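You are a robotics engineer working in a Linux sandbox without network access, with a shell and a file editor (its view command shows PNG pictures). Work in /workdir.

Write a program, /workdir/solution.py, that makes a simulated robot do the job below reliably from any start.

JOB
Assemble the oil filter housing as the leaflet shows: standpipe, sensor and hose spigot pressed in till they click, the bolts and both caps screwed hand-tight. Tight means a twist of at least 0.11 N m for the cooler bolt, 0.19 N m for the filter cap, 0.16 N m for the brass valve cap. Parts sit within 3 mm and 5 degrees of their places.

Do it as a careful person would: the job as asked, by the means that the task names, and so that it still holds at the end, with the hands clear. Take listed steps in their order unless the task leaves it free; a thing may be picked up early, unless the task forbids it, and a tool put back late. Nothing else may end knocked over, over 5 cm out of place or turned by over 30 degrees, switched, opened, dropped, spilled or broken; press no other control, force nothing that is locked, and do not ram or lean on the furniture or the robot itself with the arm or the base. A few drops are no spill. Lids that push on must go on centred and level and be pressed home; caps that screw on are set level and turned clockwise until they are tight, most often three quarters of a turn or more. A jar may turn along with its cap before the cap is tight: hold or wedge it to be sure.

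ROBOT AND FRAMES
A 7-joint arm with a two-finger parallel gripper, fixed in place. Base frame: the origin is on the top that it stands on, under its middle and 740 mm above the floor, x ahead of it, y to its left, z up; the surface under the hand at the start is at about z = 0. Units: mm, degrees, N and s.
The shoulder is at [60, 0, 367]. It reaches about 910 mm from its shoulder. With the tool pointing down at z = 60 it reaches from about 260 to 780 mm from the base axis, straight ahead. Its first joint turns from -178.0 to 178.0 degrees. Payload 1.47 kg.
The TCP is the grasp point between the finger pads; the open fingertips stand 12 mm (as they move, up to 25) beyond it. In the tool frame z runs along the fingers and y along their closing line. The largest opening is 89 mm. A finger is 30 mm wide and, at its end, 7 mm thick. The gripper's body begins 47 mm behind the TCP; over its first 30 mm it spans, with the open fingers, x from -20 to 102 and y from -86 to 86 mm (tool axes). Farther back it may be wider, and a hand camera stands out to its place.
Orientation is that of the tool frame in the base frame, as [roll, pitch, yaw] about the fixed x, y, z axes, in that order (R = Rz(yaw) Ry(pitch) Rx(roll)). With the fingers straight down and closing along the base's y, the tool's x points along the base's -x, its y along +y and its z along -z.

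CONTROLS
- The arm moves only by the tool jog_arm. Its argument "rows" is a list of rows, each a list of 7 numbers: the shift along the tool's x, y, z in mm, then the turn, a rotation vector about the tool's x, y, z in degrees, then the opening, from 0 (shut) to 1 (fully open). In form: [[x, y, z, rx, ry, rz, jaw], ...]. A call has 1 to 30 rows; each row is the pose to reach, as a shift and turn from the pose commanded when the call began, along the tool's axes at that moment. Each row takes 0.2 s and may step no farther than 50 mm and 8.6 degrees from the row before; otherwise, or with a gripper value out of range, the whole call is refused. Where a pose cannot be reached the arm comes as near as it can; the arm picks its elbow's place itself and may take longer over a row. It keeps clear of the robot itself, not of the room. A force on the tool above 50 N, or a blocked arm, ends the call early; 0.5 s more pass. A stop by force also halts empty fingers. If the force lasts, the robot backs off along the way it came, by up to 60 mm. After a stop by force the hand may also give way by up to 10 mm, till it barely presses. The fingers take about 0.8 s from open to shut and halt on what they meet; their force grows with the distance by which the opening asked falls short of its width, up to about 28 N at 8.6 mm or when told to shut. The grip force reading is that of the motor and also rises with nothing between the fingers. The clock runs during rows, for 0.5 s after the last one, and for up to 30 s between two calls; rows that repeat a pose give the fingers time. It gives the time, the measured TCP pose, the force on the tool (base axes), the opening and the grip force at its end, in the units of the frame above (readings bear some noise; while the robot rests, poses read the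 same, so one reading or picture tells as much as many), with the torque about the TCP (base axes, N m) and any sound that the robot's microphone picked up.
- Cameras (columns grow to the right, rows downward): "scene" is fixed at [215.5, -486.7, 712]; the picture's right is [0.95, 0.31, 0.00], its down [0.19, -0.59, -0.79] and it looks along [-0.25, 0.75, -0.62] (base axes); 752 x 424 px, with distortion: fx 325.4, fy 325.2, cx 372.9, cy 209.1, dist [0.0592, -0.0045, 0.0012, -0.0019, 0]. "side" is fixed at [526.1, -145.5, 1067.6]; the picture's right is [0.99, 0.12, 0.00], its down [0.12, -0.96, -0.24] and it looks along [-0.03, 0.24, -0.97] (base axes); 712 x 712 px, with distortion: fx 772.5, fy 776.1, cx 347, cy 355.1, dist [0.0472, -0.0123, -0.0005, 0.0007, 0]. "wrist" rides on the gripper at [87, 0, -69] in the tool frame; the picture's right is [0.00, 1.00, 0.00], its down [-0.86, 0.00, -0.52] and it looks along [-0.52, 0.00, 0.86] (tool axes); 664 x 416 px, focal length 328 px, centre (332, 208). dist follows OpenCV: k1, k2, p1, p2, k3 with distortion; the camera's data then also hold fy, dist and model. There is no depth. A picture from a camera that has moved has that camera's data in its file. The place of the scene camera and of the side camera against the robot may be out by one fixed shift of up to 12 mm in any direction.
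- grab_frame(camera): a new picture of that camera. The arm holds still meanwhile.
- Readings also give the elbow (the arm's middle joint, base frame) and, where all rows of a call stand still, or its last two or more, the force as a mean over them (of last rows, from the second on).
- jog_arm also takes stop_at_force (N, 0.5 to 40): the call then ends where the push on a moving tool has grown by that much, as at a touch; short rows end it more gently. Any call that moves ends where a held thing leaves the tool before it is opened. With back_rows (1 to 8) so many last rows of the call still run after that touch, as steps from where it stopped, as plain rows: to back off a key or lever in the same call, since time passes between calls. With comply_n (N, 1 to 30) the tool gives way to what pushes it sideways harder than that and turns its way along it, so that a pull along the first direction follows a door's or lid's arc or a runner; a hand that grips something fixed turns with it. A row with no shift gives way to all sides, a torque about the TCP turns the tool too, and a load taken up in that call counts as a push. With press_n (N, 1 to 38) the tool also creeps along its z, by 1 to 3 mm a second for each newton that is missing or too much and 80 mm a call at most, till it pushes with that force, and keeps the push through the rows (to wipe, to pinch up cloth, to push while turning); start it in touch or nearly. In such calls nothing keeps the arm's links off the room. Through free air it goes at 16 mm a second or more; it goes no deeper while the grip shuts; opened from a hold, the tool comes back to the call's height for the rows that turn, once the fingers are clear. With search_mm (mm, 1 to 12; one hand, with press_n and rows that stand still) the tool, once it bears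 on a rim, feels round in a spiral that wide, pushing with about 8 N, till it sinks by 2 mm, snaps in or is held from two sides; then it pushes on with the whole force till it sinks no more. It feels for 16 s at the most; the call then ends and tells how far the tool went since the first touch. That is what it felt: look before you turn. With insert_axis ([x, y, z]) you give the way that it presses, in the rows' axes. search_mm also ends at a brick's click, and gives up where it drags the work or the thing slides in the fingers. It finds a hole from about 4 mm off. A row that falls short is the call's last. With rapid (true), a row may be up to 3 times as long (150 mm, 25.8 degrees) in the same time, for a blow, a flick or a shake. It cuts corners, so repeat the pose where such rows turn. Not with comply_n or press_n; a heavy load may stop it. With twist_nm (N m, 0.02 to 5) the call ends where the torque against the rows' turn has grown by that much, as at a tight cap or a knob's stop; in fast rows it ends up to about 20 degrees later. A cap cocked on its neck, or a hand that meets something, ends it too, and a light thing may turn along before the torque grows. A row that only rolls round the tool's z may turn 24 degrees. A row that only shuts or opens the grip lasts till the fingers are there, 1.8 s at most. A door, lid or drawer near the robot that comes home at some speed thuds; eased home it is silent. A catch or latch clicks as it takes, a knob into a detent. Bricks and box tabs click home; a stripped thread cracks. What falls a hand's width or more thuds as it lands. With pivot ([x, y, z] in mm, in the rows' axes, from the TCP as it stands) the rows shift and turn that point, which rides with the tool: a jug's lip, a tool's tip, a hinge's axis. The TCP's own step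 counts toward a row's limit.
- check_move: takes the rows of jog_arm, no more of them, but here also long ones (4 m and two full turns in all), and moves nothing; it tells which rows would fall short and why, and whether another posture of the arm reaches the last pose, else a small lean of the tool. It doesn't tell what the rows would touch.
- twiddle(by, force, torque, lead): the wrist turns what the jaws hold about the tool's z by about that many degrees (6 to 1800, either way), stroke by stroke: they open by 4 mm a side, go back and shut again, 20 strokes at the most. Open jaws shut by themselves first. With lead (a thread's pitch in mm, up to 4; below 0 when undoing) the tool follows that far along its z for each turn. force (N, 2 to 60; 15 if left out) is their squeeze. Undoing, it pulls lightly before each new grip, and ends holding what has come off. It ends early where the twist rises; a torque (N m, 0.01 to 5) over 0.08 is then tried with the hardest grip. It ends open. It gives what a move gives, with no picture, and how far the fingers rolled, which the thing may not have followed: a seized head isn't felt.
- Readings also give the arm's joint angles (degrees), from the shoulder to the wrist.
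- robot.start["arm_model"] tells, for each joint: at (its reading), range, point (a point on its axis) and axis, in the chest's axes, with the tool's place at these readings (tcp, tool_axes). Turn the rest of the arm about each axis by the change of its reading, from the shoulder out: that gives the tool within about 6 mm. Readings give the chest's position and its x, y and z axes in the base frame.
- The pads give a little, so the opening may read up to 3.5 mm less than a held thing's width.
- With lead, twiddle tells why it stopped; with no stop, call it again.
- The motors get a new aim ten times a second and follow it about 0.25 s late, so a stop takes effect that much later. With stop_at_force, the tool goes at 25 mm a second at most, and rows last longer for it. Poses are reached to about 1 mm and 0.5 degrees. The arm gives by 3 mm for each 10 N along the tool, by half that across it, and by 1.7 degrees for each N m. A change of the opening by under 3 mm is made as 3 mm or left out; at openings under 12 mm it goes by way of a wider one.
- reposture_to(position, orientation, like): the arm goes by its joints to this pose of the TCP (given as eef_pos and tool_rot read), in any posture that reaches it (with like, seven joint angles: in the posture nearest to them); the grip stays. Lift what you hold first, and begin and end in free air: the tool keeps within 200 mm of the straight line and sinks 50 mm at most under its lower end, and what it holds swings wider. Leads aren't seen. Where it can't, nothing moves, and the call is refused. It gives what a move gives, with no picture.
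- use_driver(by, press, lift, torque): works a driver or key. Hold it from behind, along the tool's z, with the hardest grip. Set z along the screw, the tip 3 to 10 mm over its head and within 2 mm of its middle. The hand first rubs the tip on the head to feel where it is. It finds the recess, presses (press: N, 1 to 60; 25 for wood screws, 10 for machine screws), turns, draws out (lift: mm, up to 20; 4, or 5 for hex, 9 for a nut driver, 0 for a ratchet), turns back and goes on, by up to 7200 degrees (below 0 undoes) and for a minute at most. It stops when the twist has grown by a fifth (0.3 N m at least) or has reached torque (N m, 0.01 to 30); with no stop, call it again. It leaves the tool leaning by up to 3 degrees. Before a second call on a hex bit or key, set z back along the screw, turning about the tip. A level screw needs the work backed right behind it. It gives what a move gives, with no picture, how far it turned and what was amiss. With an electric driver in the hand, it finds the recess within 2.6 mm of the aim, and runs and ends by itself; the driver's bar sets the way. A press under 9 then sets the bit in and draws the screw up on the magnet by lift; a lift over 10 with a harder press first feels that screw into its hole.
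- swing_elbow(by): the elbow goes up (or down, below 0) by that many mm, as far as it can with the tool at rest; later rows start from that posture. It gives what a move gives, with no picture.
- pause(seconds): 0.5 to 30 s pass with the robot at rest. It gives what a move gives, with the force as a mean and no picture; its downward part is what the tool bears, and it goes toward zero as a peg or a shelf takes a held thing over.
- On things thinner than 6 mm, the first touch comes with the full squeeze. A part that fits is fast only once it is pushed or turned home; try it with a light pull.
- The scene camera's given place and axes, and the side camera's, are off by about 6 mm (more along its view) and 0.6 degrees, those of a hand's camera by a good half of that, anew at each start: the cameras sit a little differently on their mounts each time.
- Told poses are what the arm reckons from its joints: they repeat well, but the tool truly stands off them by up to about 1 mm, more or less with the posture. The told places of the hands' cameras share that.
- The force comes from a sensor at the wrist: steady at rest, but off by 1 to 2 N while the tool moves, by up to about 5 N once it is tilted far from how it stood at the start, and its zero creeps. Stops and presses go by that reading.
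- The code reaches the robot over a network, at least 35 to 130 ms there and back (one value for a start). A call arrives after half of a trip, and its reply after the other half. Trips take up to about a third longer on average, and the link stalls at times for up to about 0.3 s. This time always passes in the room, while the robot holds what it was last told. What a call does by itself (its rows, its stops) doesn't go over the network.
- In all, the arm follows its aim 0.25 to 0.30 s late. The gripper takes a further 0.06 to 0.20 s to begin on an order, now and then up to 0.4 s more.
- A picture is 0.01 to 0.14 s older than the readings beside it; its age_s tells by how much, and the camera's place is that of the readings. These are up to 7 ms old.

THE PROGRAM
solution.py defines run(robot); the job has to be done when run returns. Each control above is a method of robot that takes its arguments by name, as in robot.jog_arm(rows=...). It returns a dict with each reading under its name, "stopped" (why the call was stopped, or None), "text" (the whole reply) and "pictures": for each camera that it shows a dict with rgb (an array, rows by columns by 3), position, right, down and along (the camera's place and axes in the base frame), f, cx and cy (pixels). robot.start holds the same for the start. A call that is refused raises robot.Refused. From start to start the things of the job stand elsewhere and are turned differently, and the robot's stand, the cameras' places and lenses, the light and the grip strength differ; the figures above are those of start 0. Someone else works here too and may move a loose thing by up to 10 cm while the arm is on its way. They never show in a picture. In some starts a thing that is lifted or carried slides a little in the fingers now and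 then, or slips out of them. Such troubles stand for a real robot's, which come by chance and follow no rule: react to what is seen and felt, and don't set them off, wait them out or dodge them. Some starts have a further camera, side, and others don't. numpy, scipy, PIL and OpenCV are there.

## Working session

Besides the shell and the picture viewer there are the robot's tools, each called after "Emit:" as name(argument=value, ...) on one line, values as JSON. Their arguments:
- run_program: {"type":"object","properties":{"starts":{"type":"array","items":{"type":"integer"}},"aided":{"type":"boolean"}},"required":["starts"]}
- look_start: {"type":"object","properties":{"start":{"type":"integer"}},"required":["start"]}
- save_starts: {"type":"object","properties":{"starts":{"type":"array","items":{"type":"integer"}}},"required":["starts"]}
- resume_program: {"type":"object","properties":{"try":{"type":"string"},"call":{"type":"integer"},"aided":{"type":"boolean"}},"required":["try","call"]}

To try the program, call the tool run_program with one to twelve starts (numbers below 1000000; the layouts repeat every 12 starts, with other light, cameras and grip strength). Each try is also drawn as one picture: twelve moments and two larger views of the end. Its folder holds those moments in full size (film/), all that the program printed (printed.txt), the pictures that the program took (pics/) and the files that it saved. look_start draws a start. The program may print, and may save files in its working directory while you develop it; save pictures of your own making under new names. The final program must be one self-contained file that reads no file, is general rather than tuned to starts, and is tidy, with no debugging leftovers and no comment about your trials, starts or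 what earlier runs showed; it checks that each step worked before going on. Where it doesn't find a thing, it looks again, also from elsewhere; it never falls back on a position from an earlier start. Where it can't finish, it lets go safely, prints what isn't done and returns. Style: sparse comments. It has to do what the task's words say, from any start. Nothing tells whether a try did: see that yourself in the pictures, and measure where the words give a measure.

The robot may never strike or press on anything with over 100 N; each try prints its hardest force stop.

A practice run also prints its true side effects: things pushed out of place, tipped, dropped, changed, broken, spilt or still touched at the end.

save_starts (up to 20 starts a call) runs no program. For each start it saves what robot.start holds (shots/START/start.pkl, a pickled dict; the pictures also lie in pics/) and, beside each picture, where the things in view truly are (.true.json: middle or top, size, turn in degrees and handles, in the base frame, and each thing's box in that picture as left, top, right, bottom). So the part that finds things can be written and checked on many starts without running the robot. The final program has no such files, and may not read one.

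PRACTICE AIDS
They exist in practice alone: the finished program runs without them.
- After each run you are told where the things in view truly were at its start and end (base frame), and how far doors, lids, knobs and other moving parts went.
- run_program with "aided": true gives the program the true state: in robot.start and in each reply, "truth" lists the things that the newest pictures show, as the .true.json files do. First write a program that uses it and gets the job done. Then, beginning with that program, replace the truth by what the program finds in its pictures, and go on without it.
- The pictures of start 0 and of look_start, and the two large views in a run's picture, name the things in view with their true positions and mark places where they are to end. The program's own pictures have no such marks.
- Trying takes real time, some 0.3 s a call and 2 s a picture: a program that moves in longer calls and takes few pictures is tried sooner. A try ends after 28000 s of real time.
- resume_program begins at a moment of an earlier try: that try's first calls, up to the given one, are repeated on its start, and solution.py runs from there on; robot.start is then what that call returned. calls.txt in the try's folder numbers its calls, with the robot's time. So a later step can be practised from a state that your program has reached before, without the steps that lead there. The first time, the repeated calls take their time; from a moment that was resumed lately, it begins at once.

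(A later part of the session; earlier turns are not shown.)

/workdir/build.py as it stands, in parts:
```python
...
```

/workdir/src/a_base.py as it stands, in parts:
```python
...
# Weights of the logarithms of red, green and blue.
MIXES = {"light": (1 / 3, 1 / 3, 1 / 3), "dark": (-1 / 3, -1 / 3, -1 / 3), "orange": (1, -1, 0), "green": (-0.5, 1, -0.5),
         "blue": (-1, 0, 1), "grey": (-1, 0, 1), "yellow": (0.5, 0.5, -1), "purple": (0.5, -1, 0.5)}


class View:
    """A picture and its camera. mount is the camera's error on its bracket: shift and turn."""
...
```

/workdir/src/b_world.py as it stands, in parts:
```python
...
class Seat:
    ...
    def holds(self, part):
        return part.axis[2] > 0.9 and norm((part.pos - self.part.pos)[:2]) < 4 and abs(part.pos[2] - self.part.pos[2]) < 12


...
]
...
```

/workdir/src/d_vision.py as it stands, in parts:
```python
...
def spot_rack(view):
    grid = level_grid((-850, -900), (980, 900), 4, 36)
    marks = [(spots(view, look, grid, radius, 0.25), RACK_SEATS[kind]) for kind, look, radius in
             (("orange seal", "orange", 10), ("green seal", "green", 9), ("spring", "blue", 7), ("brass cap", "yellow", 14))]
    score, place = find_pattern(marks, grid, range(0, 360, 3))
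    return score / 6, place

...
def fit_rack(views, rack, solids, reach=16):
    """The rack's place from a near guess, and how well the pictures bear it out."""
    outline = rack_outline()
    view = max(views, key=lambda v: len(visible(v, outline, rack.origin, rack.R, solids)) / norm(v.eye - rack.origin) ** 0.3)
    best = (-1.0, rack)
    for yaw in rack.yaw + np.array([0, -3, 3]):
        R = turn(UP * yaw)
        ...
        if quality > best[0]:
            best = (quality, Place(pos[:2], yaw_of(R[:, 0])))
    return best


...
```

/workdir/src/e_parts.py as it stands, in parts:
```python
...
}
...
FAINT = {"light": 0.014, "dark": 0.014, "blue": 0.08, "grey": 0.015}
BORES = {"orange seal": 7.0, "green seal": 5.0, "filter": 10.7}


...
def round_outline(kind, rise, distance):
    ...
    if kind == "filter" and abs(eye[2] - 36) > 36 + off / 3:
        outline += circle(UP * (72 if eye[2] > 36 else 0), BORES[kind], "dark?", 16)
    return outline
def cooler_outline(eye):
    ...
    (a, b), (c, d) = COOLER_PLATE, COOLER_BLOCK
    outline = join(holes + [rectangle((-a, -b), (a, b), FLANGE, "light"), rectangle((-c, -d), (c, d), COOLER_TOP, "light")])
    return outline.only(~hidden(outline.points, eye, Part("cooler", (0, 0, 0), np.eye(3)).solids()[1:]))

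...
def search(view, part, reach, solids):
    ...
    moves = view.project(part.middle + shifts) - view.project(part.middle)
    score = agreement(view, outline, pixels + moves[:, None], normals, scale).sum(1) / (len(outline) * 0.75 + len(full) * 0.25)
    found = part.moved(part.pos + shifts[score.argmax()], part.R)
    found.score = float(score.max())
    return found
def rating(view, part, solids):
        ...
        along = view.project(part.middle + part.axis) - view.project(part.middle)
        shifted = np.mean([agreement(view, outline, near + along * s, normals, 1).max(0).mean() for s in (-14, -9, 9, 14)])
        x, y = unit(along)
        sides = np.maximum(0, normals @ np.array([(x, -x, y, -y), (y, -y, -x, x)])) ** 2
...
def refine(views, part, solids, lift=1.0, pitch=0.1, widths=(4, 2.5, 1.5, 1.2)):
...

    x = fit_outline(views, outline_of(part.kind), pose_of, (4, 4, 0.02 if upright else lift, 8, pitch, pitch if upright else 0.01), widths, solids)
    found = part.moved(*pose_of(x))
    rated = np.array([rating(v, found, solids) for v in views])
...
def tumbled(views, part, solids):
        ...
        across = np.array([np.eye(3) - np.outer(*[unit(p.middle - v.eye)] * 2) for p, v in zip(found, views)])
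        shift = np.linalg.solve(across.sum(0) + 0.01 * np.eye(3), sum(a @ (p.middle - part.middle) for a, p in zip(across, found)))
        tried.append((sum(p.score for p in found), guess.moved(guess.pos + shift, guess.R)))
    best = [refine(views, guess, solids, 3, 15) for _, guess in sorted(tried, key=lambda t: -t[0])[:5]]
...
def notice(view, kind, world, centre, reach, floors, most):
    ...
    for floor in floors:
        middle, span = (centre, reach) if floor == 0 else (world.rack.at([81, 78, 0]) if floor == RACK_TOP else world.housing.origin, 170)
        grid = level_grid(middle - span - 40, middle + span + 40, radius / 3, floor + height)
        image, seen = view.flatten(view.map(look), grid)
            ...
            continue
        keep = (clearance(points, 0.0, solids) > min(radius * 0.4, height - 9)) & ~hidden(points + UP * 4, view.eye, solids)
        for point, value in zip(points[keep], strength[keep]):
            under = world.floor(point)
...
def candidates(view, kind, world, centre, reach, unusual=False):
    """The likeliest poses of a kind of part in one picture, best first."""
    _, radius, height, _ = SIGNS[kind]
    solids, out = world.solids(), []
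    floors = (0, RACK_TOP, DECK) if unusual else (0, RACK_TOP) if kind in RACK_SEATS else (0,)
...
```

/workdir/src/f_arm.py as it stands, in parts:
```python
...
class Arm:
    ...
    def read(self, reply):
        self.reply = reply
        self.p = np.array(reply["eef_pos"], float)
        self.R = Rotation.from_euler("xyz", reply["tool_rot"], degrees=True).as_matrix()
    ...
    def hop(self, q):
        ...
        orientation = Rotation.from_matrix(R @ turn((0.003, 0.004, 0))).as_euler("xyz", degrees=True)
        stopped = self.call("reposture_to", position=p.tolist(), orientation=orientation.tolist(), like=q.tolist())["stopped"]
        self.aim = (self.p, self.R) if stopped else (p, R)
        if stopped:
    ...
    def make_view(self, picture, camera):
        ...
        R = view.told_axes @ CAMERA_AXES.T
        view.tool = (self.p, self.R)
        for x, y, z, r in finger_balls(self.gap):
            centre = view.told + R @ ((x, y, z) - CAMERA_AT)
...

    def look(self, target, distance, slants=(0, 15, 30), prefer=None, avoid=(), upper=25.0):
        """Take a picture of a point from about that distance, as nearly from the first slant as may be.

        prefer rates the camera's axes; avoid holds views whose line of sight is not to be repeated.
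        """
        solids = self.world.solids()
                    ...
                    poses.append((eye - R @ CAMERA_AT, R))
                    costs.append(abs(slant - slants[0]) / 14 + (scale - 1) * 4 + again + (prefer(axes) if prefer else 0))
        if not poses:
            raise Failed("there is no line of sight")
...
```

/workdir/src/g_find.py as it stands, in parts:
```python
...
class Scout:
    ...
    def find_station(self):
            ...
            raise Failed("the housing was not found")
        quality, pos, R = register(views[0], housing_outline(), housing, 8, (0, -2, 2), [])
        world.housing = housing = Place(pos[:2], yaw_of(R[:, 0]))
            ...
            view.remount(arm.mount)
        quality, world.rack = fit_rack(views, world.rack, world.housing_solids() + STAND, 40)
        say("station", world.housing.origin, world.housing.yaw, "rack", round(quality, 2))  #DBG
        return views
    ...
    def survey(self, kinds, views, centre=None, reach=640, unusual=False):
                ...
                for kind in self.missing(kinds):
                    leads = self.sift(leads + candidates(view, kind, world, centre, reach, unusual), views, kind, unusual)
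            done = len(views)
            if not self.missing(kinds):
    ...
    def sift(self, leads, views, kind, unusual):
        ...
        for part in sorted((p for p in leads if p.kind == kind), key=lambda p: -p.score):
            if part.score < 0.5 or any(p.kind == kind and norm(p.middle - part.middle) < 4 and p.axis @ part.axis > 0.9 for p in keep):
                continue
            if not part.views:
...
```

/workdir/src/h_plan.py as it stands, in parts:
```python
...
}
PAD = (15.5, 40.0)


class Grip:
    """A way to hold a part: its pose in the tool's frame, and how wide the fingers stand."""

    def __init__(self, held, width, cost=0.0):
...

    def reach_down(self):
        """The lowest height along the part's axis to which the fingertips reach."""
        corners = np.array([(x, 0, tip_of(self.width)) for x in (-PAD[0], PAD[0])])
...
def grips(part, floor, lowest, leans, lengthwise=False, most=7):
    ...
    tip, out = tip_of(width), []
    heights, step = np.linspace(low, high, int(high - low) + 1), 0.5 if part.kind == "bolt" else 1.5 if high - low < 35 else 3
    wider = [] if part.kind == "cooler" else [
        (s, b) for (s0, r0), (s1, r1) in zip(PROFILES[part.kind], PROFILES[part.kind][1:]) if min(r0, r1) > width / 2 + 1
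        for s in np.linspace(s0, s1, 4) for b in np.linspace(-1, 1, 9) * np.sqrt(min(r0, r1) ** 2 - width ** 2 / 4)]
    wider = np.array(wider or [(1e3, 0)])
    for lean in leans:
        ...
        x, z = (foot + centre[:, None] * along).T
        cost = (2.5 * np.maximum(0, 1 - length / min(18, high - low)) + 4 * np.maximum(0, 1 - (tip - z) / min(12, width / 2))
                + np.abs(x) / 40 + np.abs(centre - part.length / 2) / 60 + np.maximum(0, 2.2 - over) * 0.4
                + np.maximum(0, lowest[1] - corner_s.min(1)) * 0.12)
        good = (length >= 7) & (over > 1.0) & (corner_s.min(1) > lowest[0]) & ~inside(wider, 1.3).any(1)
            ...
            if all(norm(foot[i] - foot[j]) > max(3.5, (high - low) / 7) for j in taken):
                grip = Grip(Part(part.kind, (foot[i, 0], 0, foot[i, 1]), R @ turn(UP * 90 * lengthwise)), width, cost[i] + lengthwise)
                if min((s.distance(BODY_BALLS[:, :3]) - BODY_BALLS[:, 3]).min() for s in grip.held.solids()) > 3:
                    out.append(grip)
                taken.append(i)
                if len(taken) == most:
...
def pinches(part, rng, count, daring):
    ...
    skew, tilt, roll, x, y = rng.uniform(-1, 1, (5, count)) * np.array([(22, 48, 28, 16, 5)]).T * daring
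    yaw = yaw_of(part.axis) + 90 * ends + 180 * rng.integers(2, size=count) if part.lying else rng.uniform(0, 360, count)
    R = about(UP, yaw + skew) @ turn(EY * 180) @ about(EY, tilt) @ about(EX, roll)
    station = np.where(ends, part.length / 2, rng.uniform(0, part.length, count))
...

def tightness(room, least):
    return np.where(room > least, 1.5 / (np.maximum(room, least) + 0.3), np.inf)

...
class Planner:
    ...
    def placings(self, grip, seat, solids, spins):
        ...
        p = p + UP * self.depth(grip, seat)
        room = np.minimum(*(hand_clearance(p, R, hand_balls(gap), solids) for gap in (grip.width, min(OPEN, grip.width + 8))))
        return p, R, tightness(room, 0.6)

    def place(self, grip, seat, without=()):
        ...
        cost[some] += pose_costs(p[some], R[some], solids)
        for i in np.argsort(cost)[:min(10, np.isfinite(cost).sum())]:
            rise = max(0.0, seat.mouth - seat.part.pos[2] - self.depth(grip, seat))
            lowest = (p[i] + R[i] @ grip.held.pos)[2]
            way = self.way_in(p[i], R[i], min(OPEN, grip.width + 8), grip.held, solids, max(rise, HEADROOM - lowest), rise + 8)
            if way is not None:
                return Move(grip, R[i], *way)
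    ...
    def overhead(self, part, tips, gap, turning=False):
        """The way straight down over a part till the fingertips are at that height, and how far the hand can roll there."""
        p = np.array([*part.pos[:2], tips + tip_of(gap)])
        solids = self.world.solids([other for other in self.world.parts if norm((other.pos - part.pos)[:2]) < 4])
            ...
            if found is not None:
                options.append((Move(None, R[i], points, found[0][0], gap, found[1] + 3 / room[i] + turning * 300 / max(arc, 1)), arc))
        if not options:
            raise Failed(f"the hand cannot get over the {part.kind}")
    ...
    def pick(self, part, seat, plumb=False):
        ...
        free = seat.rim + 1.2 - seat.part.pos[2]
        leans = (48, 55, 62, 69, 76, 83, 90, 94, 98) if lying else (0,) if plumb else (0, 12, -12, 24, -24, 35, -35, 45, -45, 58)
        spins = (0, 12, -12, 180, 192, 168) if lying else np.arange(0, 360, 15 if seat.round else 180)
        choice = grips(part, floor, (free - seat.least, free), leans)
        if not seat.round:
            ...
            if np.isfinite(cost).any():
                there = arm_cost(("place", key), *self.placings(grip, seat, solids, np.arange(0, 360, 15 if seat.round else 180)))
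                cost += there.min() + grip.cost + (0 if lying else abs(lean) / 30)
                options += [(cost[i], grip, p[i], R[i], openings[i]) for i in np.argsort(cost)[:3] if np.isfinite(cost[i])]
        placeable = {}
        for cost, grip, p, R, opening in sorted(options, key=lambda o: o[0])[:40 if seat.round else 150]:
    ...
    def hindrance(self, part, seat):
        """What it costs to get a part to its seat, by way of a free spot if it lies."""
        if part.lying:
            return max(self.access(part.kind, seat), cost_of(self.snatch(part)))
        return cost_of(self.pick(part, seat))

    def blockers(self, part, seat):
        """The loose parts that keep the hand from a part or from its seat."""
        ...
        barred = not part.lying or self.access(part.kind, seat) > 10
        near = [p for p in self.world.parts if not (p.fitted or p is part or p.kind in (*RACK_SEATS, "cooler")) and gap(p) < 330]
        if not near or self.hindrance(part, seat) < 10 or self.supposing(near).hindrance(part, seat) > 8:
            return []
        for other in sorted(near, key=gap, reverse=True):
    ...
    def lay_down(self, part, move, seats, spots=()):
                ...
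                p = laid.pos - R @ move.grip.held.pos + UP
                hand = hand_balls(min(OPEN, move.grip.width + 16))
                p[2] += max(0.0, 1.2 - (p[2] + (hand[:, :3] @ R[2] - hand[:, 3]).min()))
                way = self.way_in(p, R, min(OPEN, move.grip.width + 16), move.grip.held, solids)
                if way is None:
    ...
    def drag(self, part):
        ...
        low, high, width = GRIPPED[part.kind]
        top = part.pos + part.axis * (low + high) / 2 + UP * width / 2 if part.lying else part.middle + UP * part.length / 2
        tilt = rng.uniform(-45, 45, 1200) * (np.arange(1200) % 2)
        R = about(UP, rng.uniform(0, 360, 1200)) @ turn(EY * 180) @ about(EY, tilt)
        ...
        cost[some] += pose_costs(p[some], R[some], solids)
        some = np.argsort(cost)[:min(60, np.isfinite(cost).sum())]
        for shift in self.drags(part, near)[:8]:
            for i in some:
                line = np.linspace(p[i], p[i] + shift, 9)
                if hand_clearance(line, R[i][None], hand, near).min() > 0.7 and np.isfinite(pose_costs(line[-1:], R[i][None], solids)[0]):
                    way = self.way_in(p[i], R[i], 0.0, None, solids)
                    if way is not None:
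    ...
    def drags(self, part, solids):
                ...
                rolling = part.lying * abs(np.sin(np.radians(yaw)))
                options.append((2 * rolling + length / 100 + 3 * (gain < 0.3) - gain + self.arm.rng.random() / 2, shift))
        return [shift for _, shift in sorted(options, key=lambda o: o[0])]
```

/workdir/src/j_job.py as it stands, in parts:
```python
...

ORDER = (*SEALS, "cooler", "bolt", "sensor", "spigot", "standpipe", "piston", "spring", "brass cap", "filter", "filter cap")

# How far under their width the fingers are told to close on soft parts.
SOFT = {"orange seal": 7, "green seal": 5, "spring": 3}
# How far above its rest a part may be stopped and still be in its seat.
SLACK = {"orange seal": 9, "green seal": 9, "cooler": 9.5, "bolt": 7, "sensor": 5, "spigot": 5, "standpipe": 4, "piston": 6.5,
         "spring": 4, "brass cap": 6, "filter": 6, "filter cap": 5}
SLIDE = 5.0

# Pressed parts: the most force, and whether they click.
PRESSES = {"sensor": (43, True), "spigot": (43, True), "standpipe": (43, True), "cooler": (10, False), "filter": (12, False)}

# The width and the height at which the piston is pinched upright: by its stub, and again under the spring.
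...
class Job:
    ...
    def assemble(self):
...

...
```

```bash
cd /workdir && cp -r src src_bak5 && cat ed.py dev.py && python3 - <<'E'
from ed import *
edit('a_base.py',[
('''MIXES = {"light": (1 / 3, 1 / 3, 1 / 3), "dark": (-1 / 3, -1 / 3, -1 / 3), "orange": (1, -1, 0), "green": (-0.5, 1, -0.5),
         "blue": (-1, 0, 1), "grey": (-1, 0, 1), "yellow": (0.5, 0.5, -1), "purple": (0.5, -1, 0.5)}
''','''MIXES = {
    "light": (1 / 3, 1 / 3, 1 / 3), "dark": (-1 / 3, -1 / 3, -1 / 3), "orange": (1, -1, 0), "green": (-0.5, 1, -0.5),
    "blue": (-1, 0, 1), "grey": (-1, 0, 1), "yellow": (0.5, 0.5, -1), "purple": (0.5, -1, 0.5),
}
''')])
edit('b_world.py',[
('''        return part.axis[2] > 0.9 and norm((part.pos - self.part.pos)[:2]) < 4 and abs(part.pos[2] - self.part.pos[2]) < 12
''','''        off = part.pos - self.part.pos
        return part.axis[2] > 0.9 and norm(off[:2]) < 4 and abs(off[2]) < 12
''')])
edit('d_vision.py',[
('''    marks = [(spots(view, look, grid, radius, 0.25), RACK_SEATS[kind]) for kind, look, radius in
             (("orange seal", "orange", 10), ("green seal", "green", 9), ("spring", "blue", 7), ("brass cap", "yellow", 14))]
''','''    signs = (("orange seal", "orange", 10), ("green seal", "green", 9), ("spring", "blue", 7),
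             ("brass cap", "yellow", 14))
    marks = [(spots(view, look, grid, radius, 0.25), RACK_SEATS[kind]) for kind, look, radius in signs]
'''),
('''    """The rack's place from a near guess, and how well the pictures bear it out."""
''','''    """The rack's place from a near guess."""
'''),
('''    view = max(views, key=lambda v: len(visible(v, outline, rack.origin, rack.R, solids)) / norm(v.eye - rack.origin) ** 0.3)
''','''    view = max(views, key=lambda v: len(visible(v, outline, rack.origin, rack.R, solids))
               / norm(v.eye - rack.origin) ** 0.3)
'''),
('''            best = (quality, Place(pos[:2], yaw_of(R[:, 0])))
    return best
''','''            best = (quality, Place(pos[:2], yaw_of(R[:, 0])))
    return best[1]
''')])
edit('e_parts.py',[
('''    outline = join(holes + [rectangle((-a, -b), (a, b), FLANGE, "light"), rectangle((-c, -d), (c, d), COOLER_TOP, "light")])
''','''    rims = [rectangle((-a, -b), (a, b), FLANGE, "light"), rectangle((-c, -d), (c, d), COOLER_TOP, "light")]
    outline = join(holes + rims)
'''),
('''    score = agreement(view, outline, pixels + moves[:, None], normals, scale).sum(1) / (len(outline) * 0.75 + len(full) * 0.25)
''','''    score = agreement(view, outline, pixels + moves[:, None], normals, scale).sum(1)
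    score /= len(outline) * 0.75 + len(full) * 0.25
'''),
('''        shifted = np.mean([agreement(view, outline, near + along * s, normals, 1).max(0).mean() for s in (-14, -9, 9, 14)])
''','''        shifted = np.mean([agreement(view, outline, near + along * s, normals, 1).max(0) for s in (-14, -9, 9, 14)])
'''),
('''    x = fit_outline(views, outline_of(part.kind), pose_of, (4, 4, 0.02 if upright else lift, 8, pitch, pitch if upright else 0.01), widths, solids)
''','''    spread = (4, 4, 0.02, 8, pitch, pitch) if upright else (4, 4, lift, 8, pitch, 0.01)
    x = fit_outline(views, outline_of(part.kind), pose_of, spread, widths, solids)
'''),
('''        shift = np.linalg.solve(across.sum(0) + 0.01 * np.eye(3), sum(a @ (p.middle - part.middle) for a, p in zip(across, found)))
''','''        pull = sum(a @ (p.middle - part.middle) for a, p in zip(across, found))
        shift = np.linalg.solve(across.sum(0) + 0.01 * np.eye(3), pull)
'''),
('''        middle, span = (centre, reach) if floor == 0 else (world.rack.at([81, 78, 0]) if floor == RACK_TOP else world.housing.origin, 170)
''','''        middle = centre if floor == 0 else world.rack.at([81, 78, 0]) if floor == RACK_TOP else world.housing.origin
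        span = reach if floor == 0 else 170
'''),
('''        keep = (clearance(points, 0.0, solids) > min(radius * 0.4, height - 9)) & ~hidden(points + UP * 4, view.eye, solids)
''','''        keep = clearance(points, 0.0, solids) > min(radius * 0.4, height - 9)
        keep &= ~hidden(points + UP * 4, view.eye, solids)
'''),
('''BORES = {"orange seal": 7.0, "green seal": 5.0, "filter": 10.7}
''','''FILTER_BORE = 10.7
'''),
('BORES[kind]','FILTER_BORE'),
])
edit('f_arm.py',[
('''        stopped = self.call("reposture_to", position=p.tolist(), orientation=orientation.tolist(), like=q.tolist())["stopped"]
''','''        reply = self.call("reposture_to", position=p.tolist(), orientation=orientation.tolist(), like=q.tolist())
        stopped = reply["stopped"]
'''),
('''                    costs.append(abs(slant - slants[0]) / 14 + (scale - 1) * 4 + again + (prefer(axes) if prefer else 0))
''','''                    costs.append(abs(slant - slants[0]) / 14 + (scale - 1) * 4 + again + prefer(axes))
'''),
('''prefer=None, avoid=(), upper=25.0):''','''prefer=lambda axes: 0, avoid=(), upper=25.0):'''),
('''        prefer rates the camera's axes; avoid holds views whose line of sight is not to be repeated.
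''','''        prefer rates the camera's axes; avoid holds views whose line of sight is not to be repeated;
        the line of sight has to be free from upper mm off the point on.
'''),
('''        view.tool = (self.p, self.R)
''',''),
])
edit('g_find.py',[
('''                    leads = self.sift(leads + candidates(view, kind, world, centre, reach, unusual), views, kind, unusual)
''','''                    leads += candidates(view, kind, world, centre, reach, unusual)
                    leads = self.sift(leads, views, kind, unusual)
'''),
('''            part = seat.part
            if not any(map(seat.holds, self.world.loose(kind))) and any(norm(v.eye - part.middle) < 330 and rating(v, part, self.around(part))[1] > 0.3 for v in views):
''','''            part = seat.part
            if any(map(seat.holds, self.world.loose(kind))):
                continue
            if any(norm(v.eye - part.middle) < 330 and rating(v, part, self.around(part))[1] > 0.3 for v in views):
'''),
('''            if part.score < 0.5 or any(p.kind == kind and norm(p.middle - part.middle) < 4 and p.axis @ part.axis > 0.9 for p in keep):
''','''            known = any(p.kind == kind and norm(p.middle - part.middle) < 4 and p.axis @ part.axis > 0.9 for p in keep)
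            if part.score < 0.5 or known:
'''),
('''        quality, pos, R = register(views[0]''','''        _, pos, R = register(views[0]'''),
('''        quality, world.rack = fit_rack(''','''        world.rack = fit_rack('''),
(''', "rack", round(quality, 2))  #DBG''',''')  #DBG'''),
])
edit('h_plan.py',[
('''    heights, step = np.linspace(low, high, int(high - low) + 1), 0.5 if part.kind == "bolt" else 1.5 if high - low < 35 else 3
    wider = [] if part.kind == "cooler" else [
        (s, b) for (s0, r0), (s1, r1) in zip(PROFILES[part.kind], PROFILES[part.kind][1:]) if min(r0, r1) > width / 2 + 1
        for s in np.linspace(s0, s1, 4) for b in np.linspace(-1, 1, 9) * np.sqrt(min(r0, r1) ** 2 - width ** 2 / 4)]
''','''    heights = np.linspace(low, high, int(high - low) + 1)
    step = 0.5 if part.kind == "bolt" else 1.5 if high - low < 35 else 3
    profile = PROFILES.get(part.kind, [])
    wider = [(s, b) for (s0, r0), (s1, r1) in zip(profile, profile[1:]) if min(r0, r1) > width / 2 + 1
             for s in np.linspace(s0, s1, 4)
             for b in np.linspace(-1, 1, 9) * np.sqrt(min(r0, r1) ** 2 - width ** 2 / 4)]
'''),
('''        cost = (2.5 * np.maximum(0, 1 - length / min(18, high - low)) + 4 * np.maximum(0, 1 - (tip - z) / min(12, width / 2))
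''','''        cost = (2.5 * np.maximum(0, 1 - length / min(18, high - low))
                + 4 * np.maximum(0, 1 - (tip - z) / min(12, width / 2))
'''),
('''                grip = Grip(Part(part.kind, (foot[i, 0], 0, foot[i, 1]), R @ turn(UP * 90 * lengthwise)), width, cost[i] + lengthwise)
                if min((s.distance(BODY_BALLS[:, :3]) - BODY_BALLS[:, 3]).min() for s in grip.held.solids()) > 3:
                    out.append(grip)
''','''                held = Part(part.kind, (foot[i, 0], 0, foot[i, 1]), R @ turn(UP * 90 * lengthwise))
                if min((s.distance(BODY_BALLS[:, :3]) - BODY_BALLS[:, 3]).min() for s in held.solids()) > 3:
                    out.append(Grip(held, width, cost[i] + lengthwise))
'''),
('''    yaw = yaw_of(part.axis) + 90 * ends + 180 * rng.integers(2, size=count) if part.lying else rng.uniform(0, 360, count)
''','''    if part.lying:
        yaw = yaw_of(part.axis) + 90 * ends + 180 * rng.integers(2, size=count)
    else:
        yaw = rng.uniform(0, 360, count)
'''),
('''        room = np.minimum(*(hand_clearance(p, R, hand_balls(gap), solids) for gap in (grip.width, min(OPEN, grip.width + 8))))
''','''        room = np.minimum(*(hand_clearance(p, R, hand_balls(gap), solids) for gap in (grip.width, grip.widened(8))))
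'''),
('''            way = self.way_in(p[i], R[i], min(OPEN, grip.width + 8), grip.held, solids, max(rise, HEADROOM - lowest), rise + 8)
''','''            way = self.way_in(p[i], R[i], grip.widened(8), grip.held, solids, max(rise, HEADROOM - lowest), rise + 8)
'''),
('''    def reach_down(self):
''','''    def widened(self, by):
        return min(OPEN, self.width + by)

    def reach_down(self):
'''),
('''hand = hand_balls(min(OPEN, move.grip.width + 16))''','''hand = hand_balls(move.grip.widened(16))'''),
('''self.way_in(p, R, min(OPEN, move.grip.width + 16), move''','''self.way_in(p, R, move.grip.widened(16), move'''),
('''        """The way straight down over a part till the fingertips are at that height, and how far the hand can roll there."""
''','''        """The way straight down over a part to that height of the fingertips, and how far the hand can roll there."""
'''),
('''                options.append((Move(None, R[i], points, found[0][0], gap, found[1] + 3 / room[i] + turning * 300 / max(arc, 1)), arc))
''','''                cost = found[1] + 3 / room[i] + turning * 300 / max(arc, 1)
                options.append((Move(None, R[i], points, found[0][0], gap, cost), arc))
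'''),
('''        leans = (48, 55, 62, 69, 76, 83, 90, 94, 98) if lying else (0,) if plumb else (0, 12, -12, 24, -24, 35, -35, 45, -45, 58)
        spins = (0, 12, -12, 180, 192, 168) if lying else np.arange(0, 360, 15 if seat.round else 180)
''','''        leans = LEANS_LYING if lying else (0,) if plumb else LEANS_UPRIGHT
        around = np.arange(0, 360, 15 if seat.round else 180)
        spins = (0, 12, -12, 180, 192, 168) if lying else around
'''),
('''PAD = (15.5, 40.0)
''','''PAD = (15.5, 40.0)

# Angles between the fingers and a part's axis.
LEANS_LYING = (48, 55, 62, 69, 76, 83, 90, 94, 98)
LEANS_UPRIGHT = (0, 12, -12, 24, -24, 35, -35, 45, -45, 58)
'''),
('''solids, np.arange(0, 360, 15 if seat.round else 180)))
                cost += there''','''solids, around))
                cost += there'''),
('''                options += [(cost[i], grip, p[i], R[i], openings[i]) for i in np.argsort(cost)[:3] if np.isfinite(cost[i])]
''','''                options += [(cost[i], grip, p[i], R[i], openings[i]) for i in cheapest(cost, 3)]
'''),
('''def tightness(room, least):
''','''def cheapest(cost, count):
    """The indices of the lowest finite costs."""
    return np.argsort(cost)[:min(count, np.isfinite(cost).sum())]


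def tightness(room, least):
'''),
('''        for i in np.argsort(cost)[:min(10, np.isfinite(cost).sum())]:
''','''        for i in cheapest(cost, 10):
'''),
('''        some = np.argsort(cost)[:min(60, np.isfinite(cost).sum())]
''','''        some = cheapest(cost, 60)
'''),
('''        near = [p for p in self.world.parts if not (p.fitted or p is part or p.kind in (*RACK_SEATS, "cooler")) and gap(p) < 330]
''','''        near = [p for p in self.world.parts
                if not (p.fitted or p is part or p.kind in (*RACK_SEATS, "cooler")) and gap(p) < 330]
'''),
('''        top = part.pos + part.axis * (low + high) / 2 + UP * width / 2 if part.lying else part.middle + UP * part.length / 2
''','''        if part.lying:
            top = part.pos + part.axis * (low + high) / 2 + UP * width / 2
        else:
            top = part.middle + UP * part.length / 2
'''),
('''                if hand_clearance(line, R[i][None], hand, near).min() > 0.7 and np.isfinite(pose_costs(line[-1:], R[i][None], solids)[0]):
''','''                if (hand_clearance(line, R[i][None], hand, near).min() > 0.7
                        and np.isfinite(pose_costs(line[-1:], R[i][None], solids)[0])):
'''),
('''                options.append((2 * rolling + length / 100 + 3 * (gain < 0.3) - gain + self.arm.rng.random() / 2, shift))
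''','''                cost = 2 * rolling + length / 100 + 3 * (gain < 0.3) - gain
                options.append((cost + self.arm.rng.random() / 2, shift))
'''),
])
edit('j_job.py',[
('''ORDER = (*SEALS, "cooler", "bolt", "sensor", "spigot", "standpipe", "piston", "spring", "brass cap", "filter", "filter cap")
''','''ORDER = (*SEALS, "cooler", "bolt", "sensor", "spigot", "standpipe", "piston", "spring", "brass cap",
         "filter", "filter cap")
'''),
('''SLACK = {"orange seal": 9, "green seal": 9, "cooler": 9.5, "bolt": 7, "sensor": 5, "spigot": 5, "standpipe": 4, "piston": 6.5,
         "spring": 4, "brass cap": 6, "filter": 6, "filter cap": 5}
SLIDE = 5.0
''','''SLACK = {"orange seal": 9, "green seal": 9, "cooler": 9.5, "bolt": 7, "sensor": 5, "spigot": 5, "standpipe": 4,
         "piston": 6.5, "spring": 4, "brass cap": 6, "filter": 6, "filter cap": 5}

# How much more is allowed when a hole is felt to hold the part.
SLIDE = 5.0
'''),
('''PRESSES = {"sensor": (43, True), "spigot": (43, True), "standpipe": (43, True), "cooler": (10, False), "filter": (12, False)}
''','''PRESSES = {"sensor": (43, True), "spigot": (43, True), "standpipe": (43, True),
           "cooler": (10, False), "filter": (12, False)}
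'''),
('''        if self.world.housing is None:
            self.scout.take_stock(self.scout.find_station())
''','''        self.scout.take_stock(self.scout.find_station())
'''),
('''                return self.fasten(self.insert(self.take(part, move, seat.round), goal) if move else part, goal if move else seat)
''','''                if move is None:
                    return self.fasten(part, seat)
                return self.fasten(self.insert(self.take(part, move, seat.round), goal), goal)
'''),
('''        cost, part, seat, move = min(plans, key=lambda p: p[0])
        say("PLAN", kind, round(cost, 1)''','''        _, part, seat, move = min(plans, key=lambda p: p[0])
        say("PLAN", kind, round(move.cost, 1)'''),
('''        moves = [(planner.snatch(p) if p.kind != "cooler" and p.axis[2] > -0.7 and p.misses < 4 else None, p) for p in parts]
''','''        moves = [(planner.snatch(p) if p.kind != "cooler" and p.axis[2] > -0.7 and p.misses < 4 else None, p)
                 for p in parts]
'''),
('''            move.R, move.points = T @ move.R, move.points + (found.middle + T @ (move.points[-1] - part.middle) - move.points[-1])
''','''            end = found.middle + T @ (move.points[-1] - part.middle)
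            move.R, move.points = T @ move.R, move.points + (end - move.points[-1])
'''),
('''            reply = arm.call("twiddle", by=-1800, lead=-THREADS[part.kind][0])
            say("undone", reply["stopped"], reply.get("fingers rolled"),''','''            arm.call("twiddle", by=-1800, lead=-THREADS[part.kind][0])
            say("undone", arm.reply["stopped"], arm.reply.get("fingers rolled"),'''),
('''        short = self.descend(move, 2.0, 4.0)
        part = self.let_go(move)
        say("put down", round(short, 1), part.middle''','''        self.descend(move, 2.0, 4.0)
        part = self.let_go(move)
        say("put down", part.middle'''),
('''        check_hold(self, seat)  #DBG
''',''),
('''        arm, log = self.arm, []
''','''        arm = self.arm
        log = []  #DBG
'''),
('''            stop = arm.slide(arm.aim[0] + (arm.force - zero) * (0.18, 0.18, 0) - UP * (2.0 if arm.force[2] < 12 else 1.3), rest=2)
''','''            step = (arm.force - zero) * (0.18, 0.18, 0) - UP * (2.0 if arm.force[2] < 12 else 1.3)
            stop = arm.slide(arm.aim[0] + step, rest=2)
'''),
('''            self.bear_down(most, lambda: arm.p[2] < home - 2 or (arm.clicked if clicks else arm.p[2] < home + 0.6 and arm.force[2] > 6))
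''','''            self.bear_down(most, lambda: arm.p[2] < home - 2
                           or (arm.clicked if clicks else arm.p[2] < home + 0.6 and arm.force[2] > 6))
'''),
])
E
for f in src/*.py; do awk -v f=$f 'length($0)>120 && $0 !~ /#DBG$/ {print f":"NR": "length($0)": "$0}' $f; done; grep -n "\.tool\b\|fit_rack" src/*.py; cat /tmp/rand.txt
```

```text
def edit(p, pairs):
    p='/workdir/src/'+p; s=open(p).read()
    for a,b in pairs:
        assert s.count(a)==1,(p,a,s.count(a))
        s=s.replace(a,b)
    open(p,'w').write(s)
def between(p,a,b,new):
    p='/workdir/src/'+p; s=open(p).read()
    i=s.index(a); j=s.index(b,i); open(p,'w').write(s[:i]+new+s[j:])
import glob,pickle,time,os,json,sys
for _f in sorted(glob.glob('/workdir/src/[a-x]*.py')): exec(compile(open(_f).read(),_f,'exec'))
from util import mosaic,gam,truth,load,rackpose
np.set_printoptions(precision=2,suppress=True,linewidth=170)
def say(*a): print(*a)
def rundir(r): return glob.glob(f'/workdir/runs/{int(r):03d}_*')[0] if str(r).isdigit() else r
def views_of(r):
    out=[]
    with open(rundir(r)+'/views.pkl','rb') as f:
        while True:
            try: d=pickle.load(f)
            except EOFError: break
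            d['picture']['rgb']=cv2.imdecode(d['picture']['rgb'],1); out.append(d)
    return out
def mkview(d,mount=None):
    a=Arm.__new__(Arm); a.mount=d['mount'] if mount is None else mount; a.p,a.R,a.gap=d['p'],d['R'],d['gap']
    v=a.make_view(d['picture'],d['camera']); v.d=d; return v
def mkworld(d):
    w=World(); w.housing,w.rack,w.leaflet=[p and Place(*p) for p in d['places']]
    for k,p,R,f in d['parts']:
        w.parts.append(Part(k,p,R)); w.parts[-1].fitted=f
    return w
def crop(view,centre,size=120,scale=3,marks=(),g=.75):
    c=view.project(centre); M=np.array([[scale,0,scale*(size/2-c[0])],[0,scale,scale*(size/2-c[1])]])
    im=gam(cv2.warpAffine(view.rgb[:,:,::-1].copy(),M,(int(size*scale),)*2,flags=cv2.INTER_CUBIC),g)
    for px,col in marks:
        for u in px@M[:,:2].T+M[:,2]: cv2.circle(im,(int(u[0]*8),int(u[1]*8)),6,col,-1,cv2.LINE_AA,3)
    return im
SURVEY={int(r.split('start')[1]):r for r in sorted(glob.glob('/workdir/runs/009_*')+glob.glob('/workdir/runs/010_*'))}
def grid_of(ims,n):
    ims=list(ims)+[np.zeros_like(ims[0])]*(-len(ims)%n)
    return np.vstack([np.hstack(ims[i:i+n]) for i in range(0,len(ims),n)])
def label(im,t):
    cv2.putText(im,str(t),(3,14),0,.45,(0,255,255),1,cv2.LINE_AA); return im
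def off_truth(*a): return ''
def some_views(r,lo,hi):
    out=[]
    with open(r+'/views.pkl','rb') as f:
        while True:
            try: d=pickle.load(f)
            except EOFError: break
            if d['call']>hi: break
            if d['call']>=lo: d['picture']['rgb']=cv2.imdecode(d['picture']['rgb'],1); out.append(d)
    return out
src/d_vision.py:256:def fit_rack(views, rack, solids, reach=16):
src/g_find.py:45:        world.rack = fit_rack(views, world.rack, world.housing_solids() + STAND, 40)
0 L0 (26s) fetches 5 [DRAG bolt at [ -9. 205.   7.] r548 snatch 7.5 shift [-28. -11.]]
1 L1 (29s) fetches 4 [DRAG bolt at [346.  10.   7.] r740 snatch None shift [  5. -75.]]
2 L2 (20s) fetches 3 
3 L3 (20s) fetches 2 
4 L4 (28s) fetches 5 
5 L5 (28s) fetches 6 
6 L6 (21s) fetches 3 
7 L7 (28s) fetches 5 [DRAG bolt at [349. 241.   7.] r814 snatch 11.9 shift [-41.  28.]]
```

```bash
cd /workdir && export OMP_NUM_THREADS=1 && python3 - <<'E'
from ed import *
edit('j_job.py',[
('''                except Failed as trouble:
                    print(f"{kind}: {trouble}")
''','''                except (Failed, ValueError) as trouble:
                    print(f"{kind}: {trouble}")
'''),
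('''    except Failed as trouble:
        left = [kind''','''    except Exception as trouble:
        import traceback; traceback.print_exc()  #DBG
        left = [kind'''),
])
edit('d_vision.py',[('def fit_rack(views, rack, solids, reach=16):','def fit_rack(views, rack, solids, reach):')])
s=open('src/y_debug.py').read()
s=s[:s.index('def check_hold')].replace('restore(job, run, int(call))  #DBG','restore(job, run, int(call)); job.scout.take_stock = job.scout.find_station = lambda *a: None  #DBG')
open('src/y_debug.py','w').write(s)
E
ls resume.txt; python3 build.py final && cp solution.py /tmp/final.py && python3 - <<'E'
import ast,builtins,collections
src=open('/tmp/final.py').read(); t=ast.parse(src)
# undefined / unused names
top=set()
for n in t.body:
    if isinstance(n,(ast.FunctionDef,ast.ClassDef)): top.add(n.name)
    elif isinstance(n,ast.Assign):
        for x in ast.walk(n):
            if isinstance(x,ast.Name) and isinstance(x.ctx,ast.Store): top.add(x.id)
    elif isinstance(n,(ast.Import,ast.ImportFrom)):
        for a in n.names: top.add((a.asname or a.name).split('.')[0])
loads=collections.Counter(x.id for x in ast.walk(t) if isinstance(x,ast.Name) and isinstance(x.ctx,ast.Load))
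attrs=collections.Counter(x.attr for x in ast.walk(t) if isinstance(x,ast.Attribute) and isinstance(x.ctx,ast.Load))
print('unused top',[n for n in top if not loads[n]])
print('unused methods',[f.name for c in t.body if isinstance(c,ast.ClassDef) for f in c.body if isinstance(f,ast.FunctionDef) and not attrs[f.name] and not f.name.startswith('__')])
print('unused attrs',{x.attr for x in ast.walk(t) if isinstance(x,ast.Attribute) and isinstance(x.ctx,ast.Store) and not attrs[x.attr]})
funcs=[f for n in t.body for f in ([n] if isinstance(n,ast.FunctionDef) else n.body if isinstance(n,ast.ClassDef) else []) if isinstance(f,ast.FunctionDef)]
for f in funcs:
    st={x.id for x in ast.walk(f) if isinstance(x,ast.Name) and isinstance(x.ctx,ast.Store)}|{x.arg for x in ast.walk(f) if isinstance(x,ast.arg)}|{x.name for x in ast.walk(f) if isinstance(x,(ast.FunctionDef,ast.ExceptHandler)) and x is not f and x.name}
    ld={x.id for x in ast.walk(f) if isinstance(x,ast.Name) and isinstance(x.ctx,ast.Load)}
    un=[n for n in st-ld if n not in('_','self')]; und=[n for n in ld-st-top if not hasattr(builtins,n)]
    if un or und: print(f.name,'unused',un,'undefined',und)
E
grep -n "print(\|open(" /tmp/final.py; grep -n "^\s*#" /tmp/final.py | wc -l; cat /tmp/rand.txt
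```

```text
2696 lines
unused top ['run']
unused methods []
unused attrs {'reply'}
candidates unused ['radius'] undefined []
2300:                    print(f"{kind}: {trouble}")
2689:        print("The oil filter housing is assembled.")
2692:        print(f"Stopped: {trouble}. Not done: {', '.join(left)}.")
2696:        print(f"The hand could not be taken clear: {trouble}.")
36
0 L0 (26s) fetches 5 [DRAG bolt at [ -9. 205.   7.] r548 snatch 7.5 shift [-28. -11.]]
1 L1 (29s) fetches 4 [DRAG bolt at [346.  10.   7.] r740 snatch None shift [  5. -75.]]
2 L2 (20s) fetches 3 
3 L3 (20s) fetches 2 
4 L4 (28s) fetches 5 
5 L5 (28s) fetches 6 
6 L6 (21s) fetches 3 
7 L7 (28s) fetches 5 [DRAG bolt at [349. 241.   7.] r814 snatch 11.9 shift [-41.  28.]]
8 L8 (20s) fetches 3 
9 L9 (25s) fetches 6 
10 L10 (18s) fetches 3 
11 L11 (21s) fetches 3 [DRAG cooler at [-272.   -9.   24.] r284 snatch None shift [-20. -72.]]
12 L0 (24s) fetches 4 [DRAG bolt at [-102.  216.    7.] r496 snatch None shift [ 72. -20.]]
13 L1 (21s) fetches 3 
14 L2 (16s) fetches 1 ls: cannot access 'resume.txt': No such file or directory
```

```bash
cd /workdir && python3 - <<'E'
from ed import *
edit('e_parts.py',[('    _, radius, height, _ = SIGNS[kind]\n','    height = SIGNS[kind][2]\n')])
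edit('f_arm.py',[('        self.reply = reply\n','        self.reply = reply  #DBG\n')])
E
sleep 560; tail -n +16 /tmp/rand.txt
```

```text
15 L3 (30s) fetches 4 [DRAG bolt at [  75. -222.   10.] r439 snatch None shift [-21.  46.]]
16 L4 (27s) fetches 4 [DRAG bolt at [ 414. -213.    7.] r810 snatch 6.0 shift [-40. -64.]] [DRAG spigot at [323. 124.  12.] r803 snatch 6.2 shift [-73.  18.]]
17 L5 (19s) fetches 2 
18 L6 (17s) fetches 1 
19 L7 (23s) fetches 4 
20 L8 (21s) fetches 2 
21 L9 (17s) fetches 2 
22 L10 (19s) fetches 3 
23 L11 (26s) fetches 5 
24 L0 (24s) fetches 4 
25 L1 (26s) fetches 4 
26 L2 (33s) fetches 6 filer:1 [ASIDE]>
27 L3 (29s) fetches 3 [DRAG bolt at [345. 244.   7.] r831 snatch 6.9 shift [-21. -72.]] [DRAG bolt at [384. 157.   7.] r824 snatch 7.0 shift [-14. -74.]]
28 L4 (17s) fetches 2 
29 L5 (20s) fetches 3 
30 L6 (30s) fetches 4 [DRAG cooler at [-346.   83.   23.] r277 snatch None shift [-26. -15.]] [DRAG bolt at [385. -49.   7.] r712 snatch 9.5 shift [16. 25.]]
31 L7 (18s) fetches 2 
32 L8 (29s) fetches 5 [DRAG bolt at [331. 163.   7.] r739 snatch 5.1 shift [-6. 29.]]
33 L9 (23s) fetches 3 [DRAG bolt at [353. 116.   7.] r805 snatch None shift [-73.  17.]]
34 L10 (19s) fetches 3 
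35 L11 (28s) fetches 4 [DRAG bolt at [ 44. 166.   7.] r632 snatch 8.5 shift [-26. -16.]]
36 L0 (24s) fetches 4 
37 L1 (22s) fetches 2 
38 L2 (21s) fetches 3 
39 L3 (21s) fetches 2 
40 L4 (37s) fetches 4 [DRAG cooler at [-395.   29.   24.] r264 snatch None shift [ -0. -30.]] [DRAG cooler at [-395.   -1.   24.] r234 snatch None shift [-29.  -8.]] [DRAG cooler at [-424.   -8.   24.] r228 snatch None shift [-21.  21.]] [DRAG cooler at [-445.   13.   24.] r252 snatch None shift [29. -8.]] [DRAG cooler at [-416.    5.   24.] r240 snatch None shift [-26.  15.]] [DRAG cooler at [-442.   20.   24.] r259 snatch None shift [-30.   0.]] [DRAG cooler at [-472.   20.   24.] r266 snatch None shift [-21. -21.]] [DRAG cooler at [-493.   -1.   24.] r253 snatch None shift [30. -0.]] [DRAG cooler at [-463.   -1.   24.] r243 snatch None shift [-30.   0.]] [DRAG cooler at [-493.   -1.   24.] r253 snatch None shift [15. 26.]]
41 L5 (16s) fetches 1 
42 L6 (30s) fetches 5 [DRAG cooler at [-271.  139.   24.] r333 snatch None shift [-26.  15.]]
43 L7 (27s) fetches 3 [DRAG bolt at [119.  44.   7.] r517 snatch 2.7 shift [-16.  47.]] [DRAG sensor at [123. -62.  11.] r484 snatch 6.5 shift [-33. -67.]]
44 L8 (24s) fetches 3 [DRAG bolt at [  36. -115.   10.] r340 snatch 7.3 shift [-45. -21.]]
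45 L9 (28s) fetches 4 filer:1 [ASIDE]>
46 L10 (25s) fetches 5 
47 L11 (22s) fetches 3 
48 L0 (17s) fetches 2 
49 L1 (25s) fetches 4 
50 L2 (20s) fetches 3 
51 L3 (25s) fetches 4 
52 L4 (31s) fetches 6 
53 L5 (25s) fetches 5 
54 L6 (22s) fetches 3 
55 L7 (32s) fetches 6 [DRAG bolt at [377.  83.   7.] r771 snatch None shift [-12.  49.]]
56 L8 (23s) fetches 2 
57 L9 (26s) fetches 4 [DRAG standpipe at [367. 109.  13.] r814 snatch 7.4 shift [  8. -29.]]
58 L10 (17s) fetches 2 
59 L11 (23s) fetches 5 
```

```bash
cd /workdir && export OMP_NUM_THREADS=1 && pgrep -af "t_rand|t_seq" ; grep -n "self.reply = reply\|height = SIGNS" src/*.py; ls runs | tail -3; python3 build.py && timeout 500 python3 t_seq.py 2 8 && timeout 200 python3 - <<'E'
exec(open('/workdir/dev.py').read())
r=rundir(30) if False else sorted(glob.glob('runs/030_*'))[0]
vs=some_views(r,0,120); print(r,len(vs))
d=vs[-1]; w=mkworld(d); v=mkview(d)
print(fit_rack([mkview(x) for x in vs[:8]],w.rack,w.housing_solids()+STAND,40).origin-w.rack.origin)
for k in ('bolt','filter','cooler'):
    print(k,[round(p.score,2) for x in vs[:10] for p in candidates(mkview(x),k,w.changed(w.parts),w.housing.origin,640)][:8])
p=w.loose('bolt')[0]; print(round(tumbled([mkview(x) for x in vs[:2]],p,[]).score,2))
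E
```

```text
src/e_parts.py:254:    height = SIGNS[kind][2]
src/f_arm.py:19:        self.reply = reply  #DBG
030_start81
030_start82
030_start83
2781 lines
2 (19s) oraal:4(p2) oraal:4(p2) greal:3(p2) greal:4(p2) cooer:3(p0) bollt:3 bollt:2(s1,j-5,a360) bollt:6(s1,j-18,a360) bollt:6(s1,j-18,a360) bollt:2> bollt:3(s1,j-4,a360) senor:5(p0) spiot:4> spiot:3(p0) stape:4> stape:4(p1) pison:3(n1,a360) sprng:3(n2,a360) braap:1(s1,j-21,a360) filer:2(p1) filap:3(s1,j-21,a360)
8 (21s) oraal:4(p2) oraal:4(p2) greal:3(p2) greal:3(p2) cooer:1(p1) bollt:6 bollt:2(s2,j-58,a360) bollt:7(s2,j7,a360) bollt:7(s2,j-7,a360) bollt:3> bollt:5(s2,j-3,a360) senor:6(p1) spiot:3> spiot:4(p1) stape:3> stape:4(p3) pison:4(n3,a360) sprng:3(n4,a360) braap:1(s3,j-5,a360) filer:2(p4) filap:3(s7,j-21,a90)
runs/030_start72 17
[-0.04 -0.43  0.  ]
bolt [0.9, 0.87, 0.85, 0.83, 0.68, 0.68, 0.67, 0.63]
filter [0.52, 0.63, 0.44, 0.37, 0.22, 0.2, 0.2, 0.37]
cooler [0.46, 0.32, 0.28, 0.47, 0.41, 0.24, 0.19, 0.07]
0.9
```

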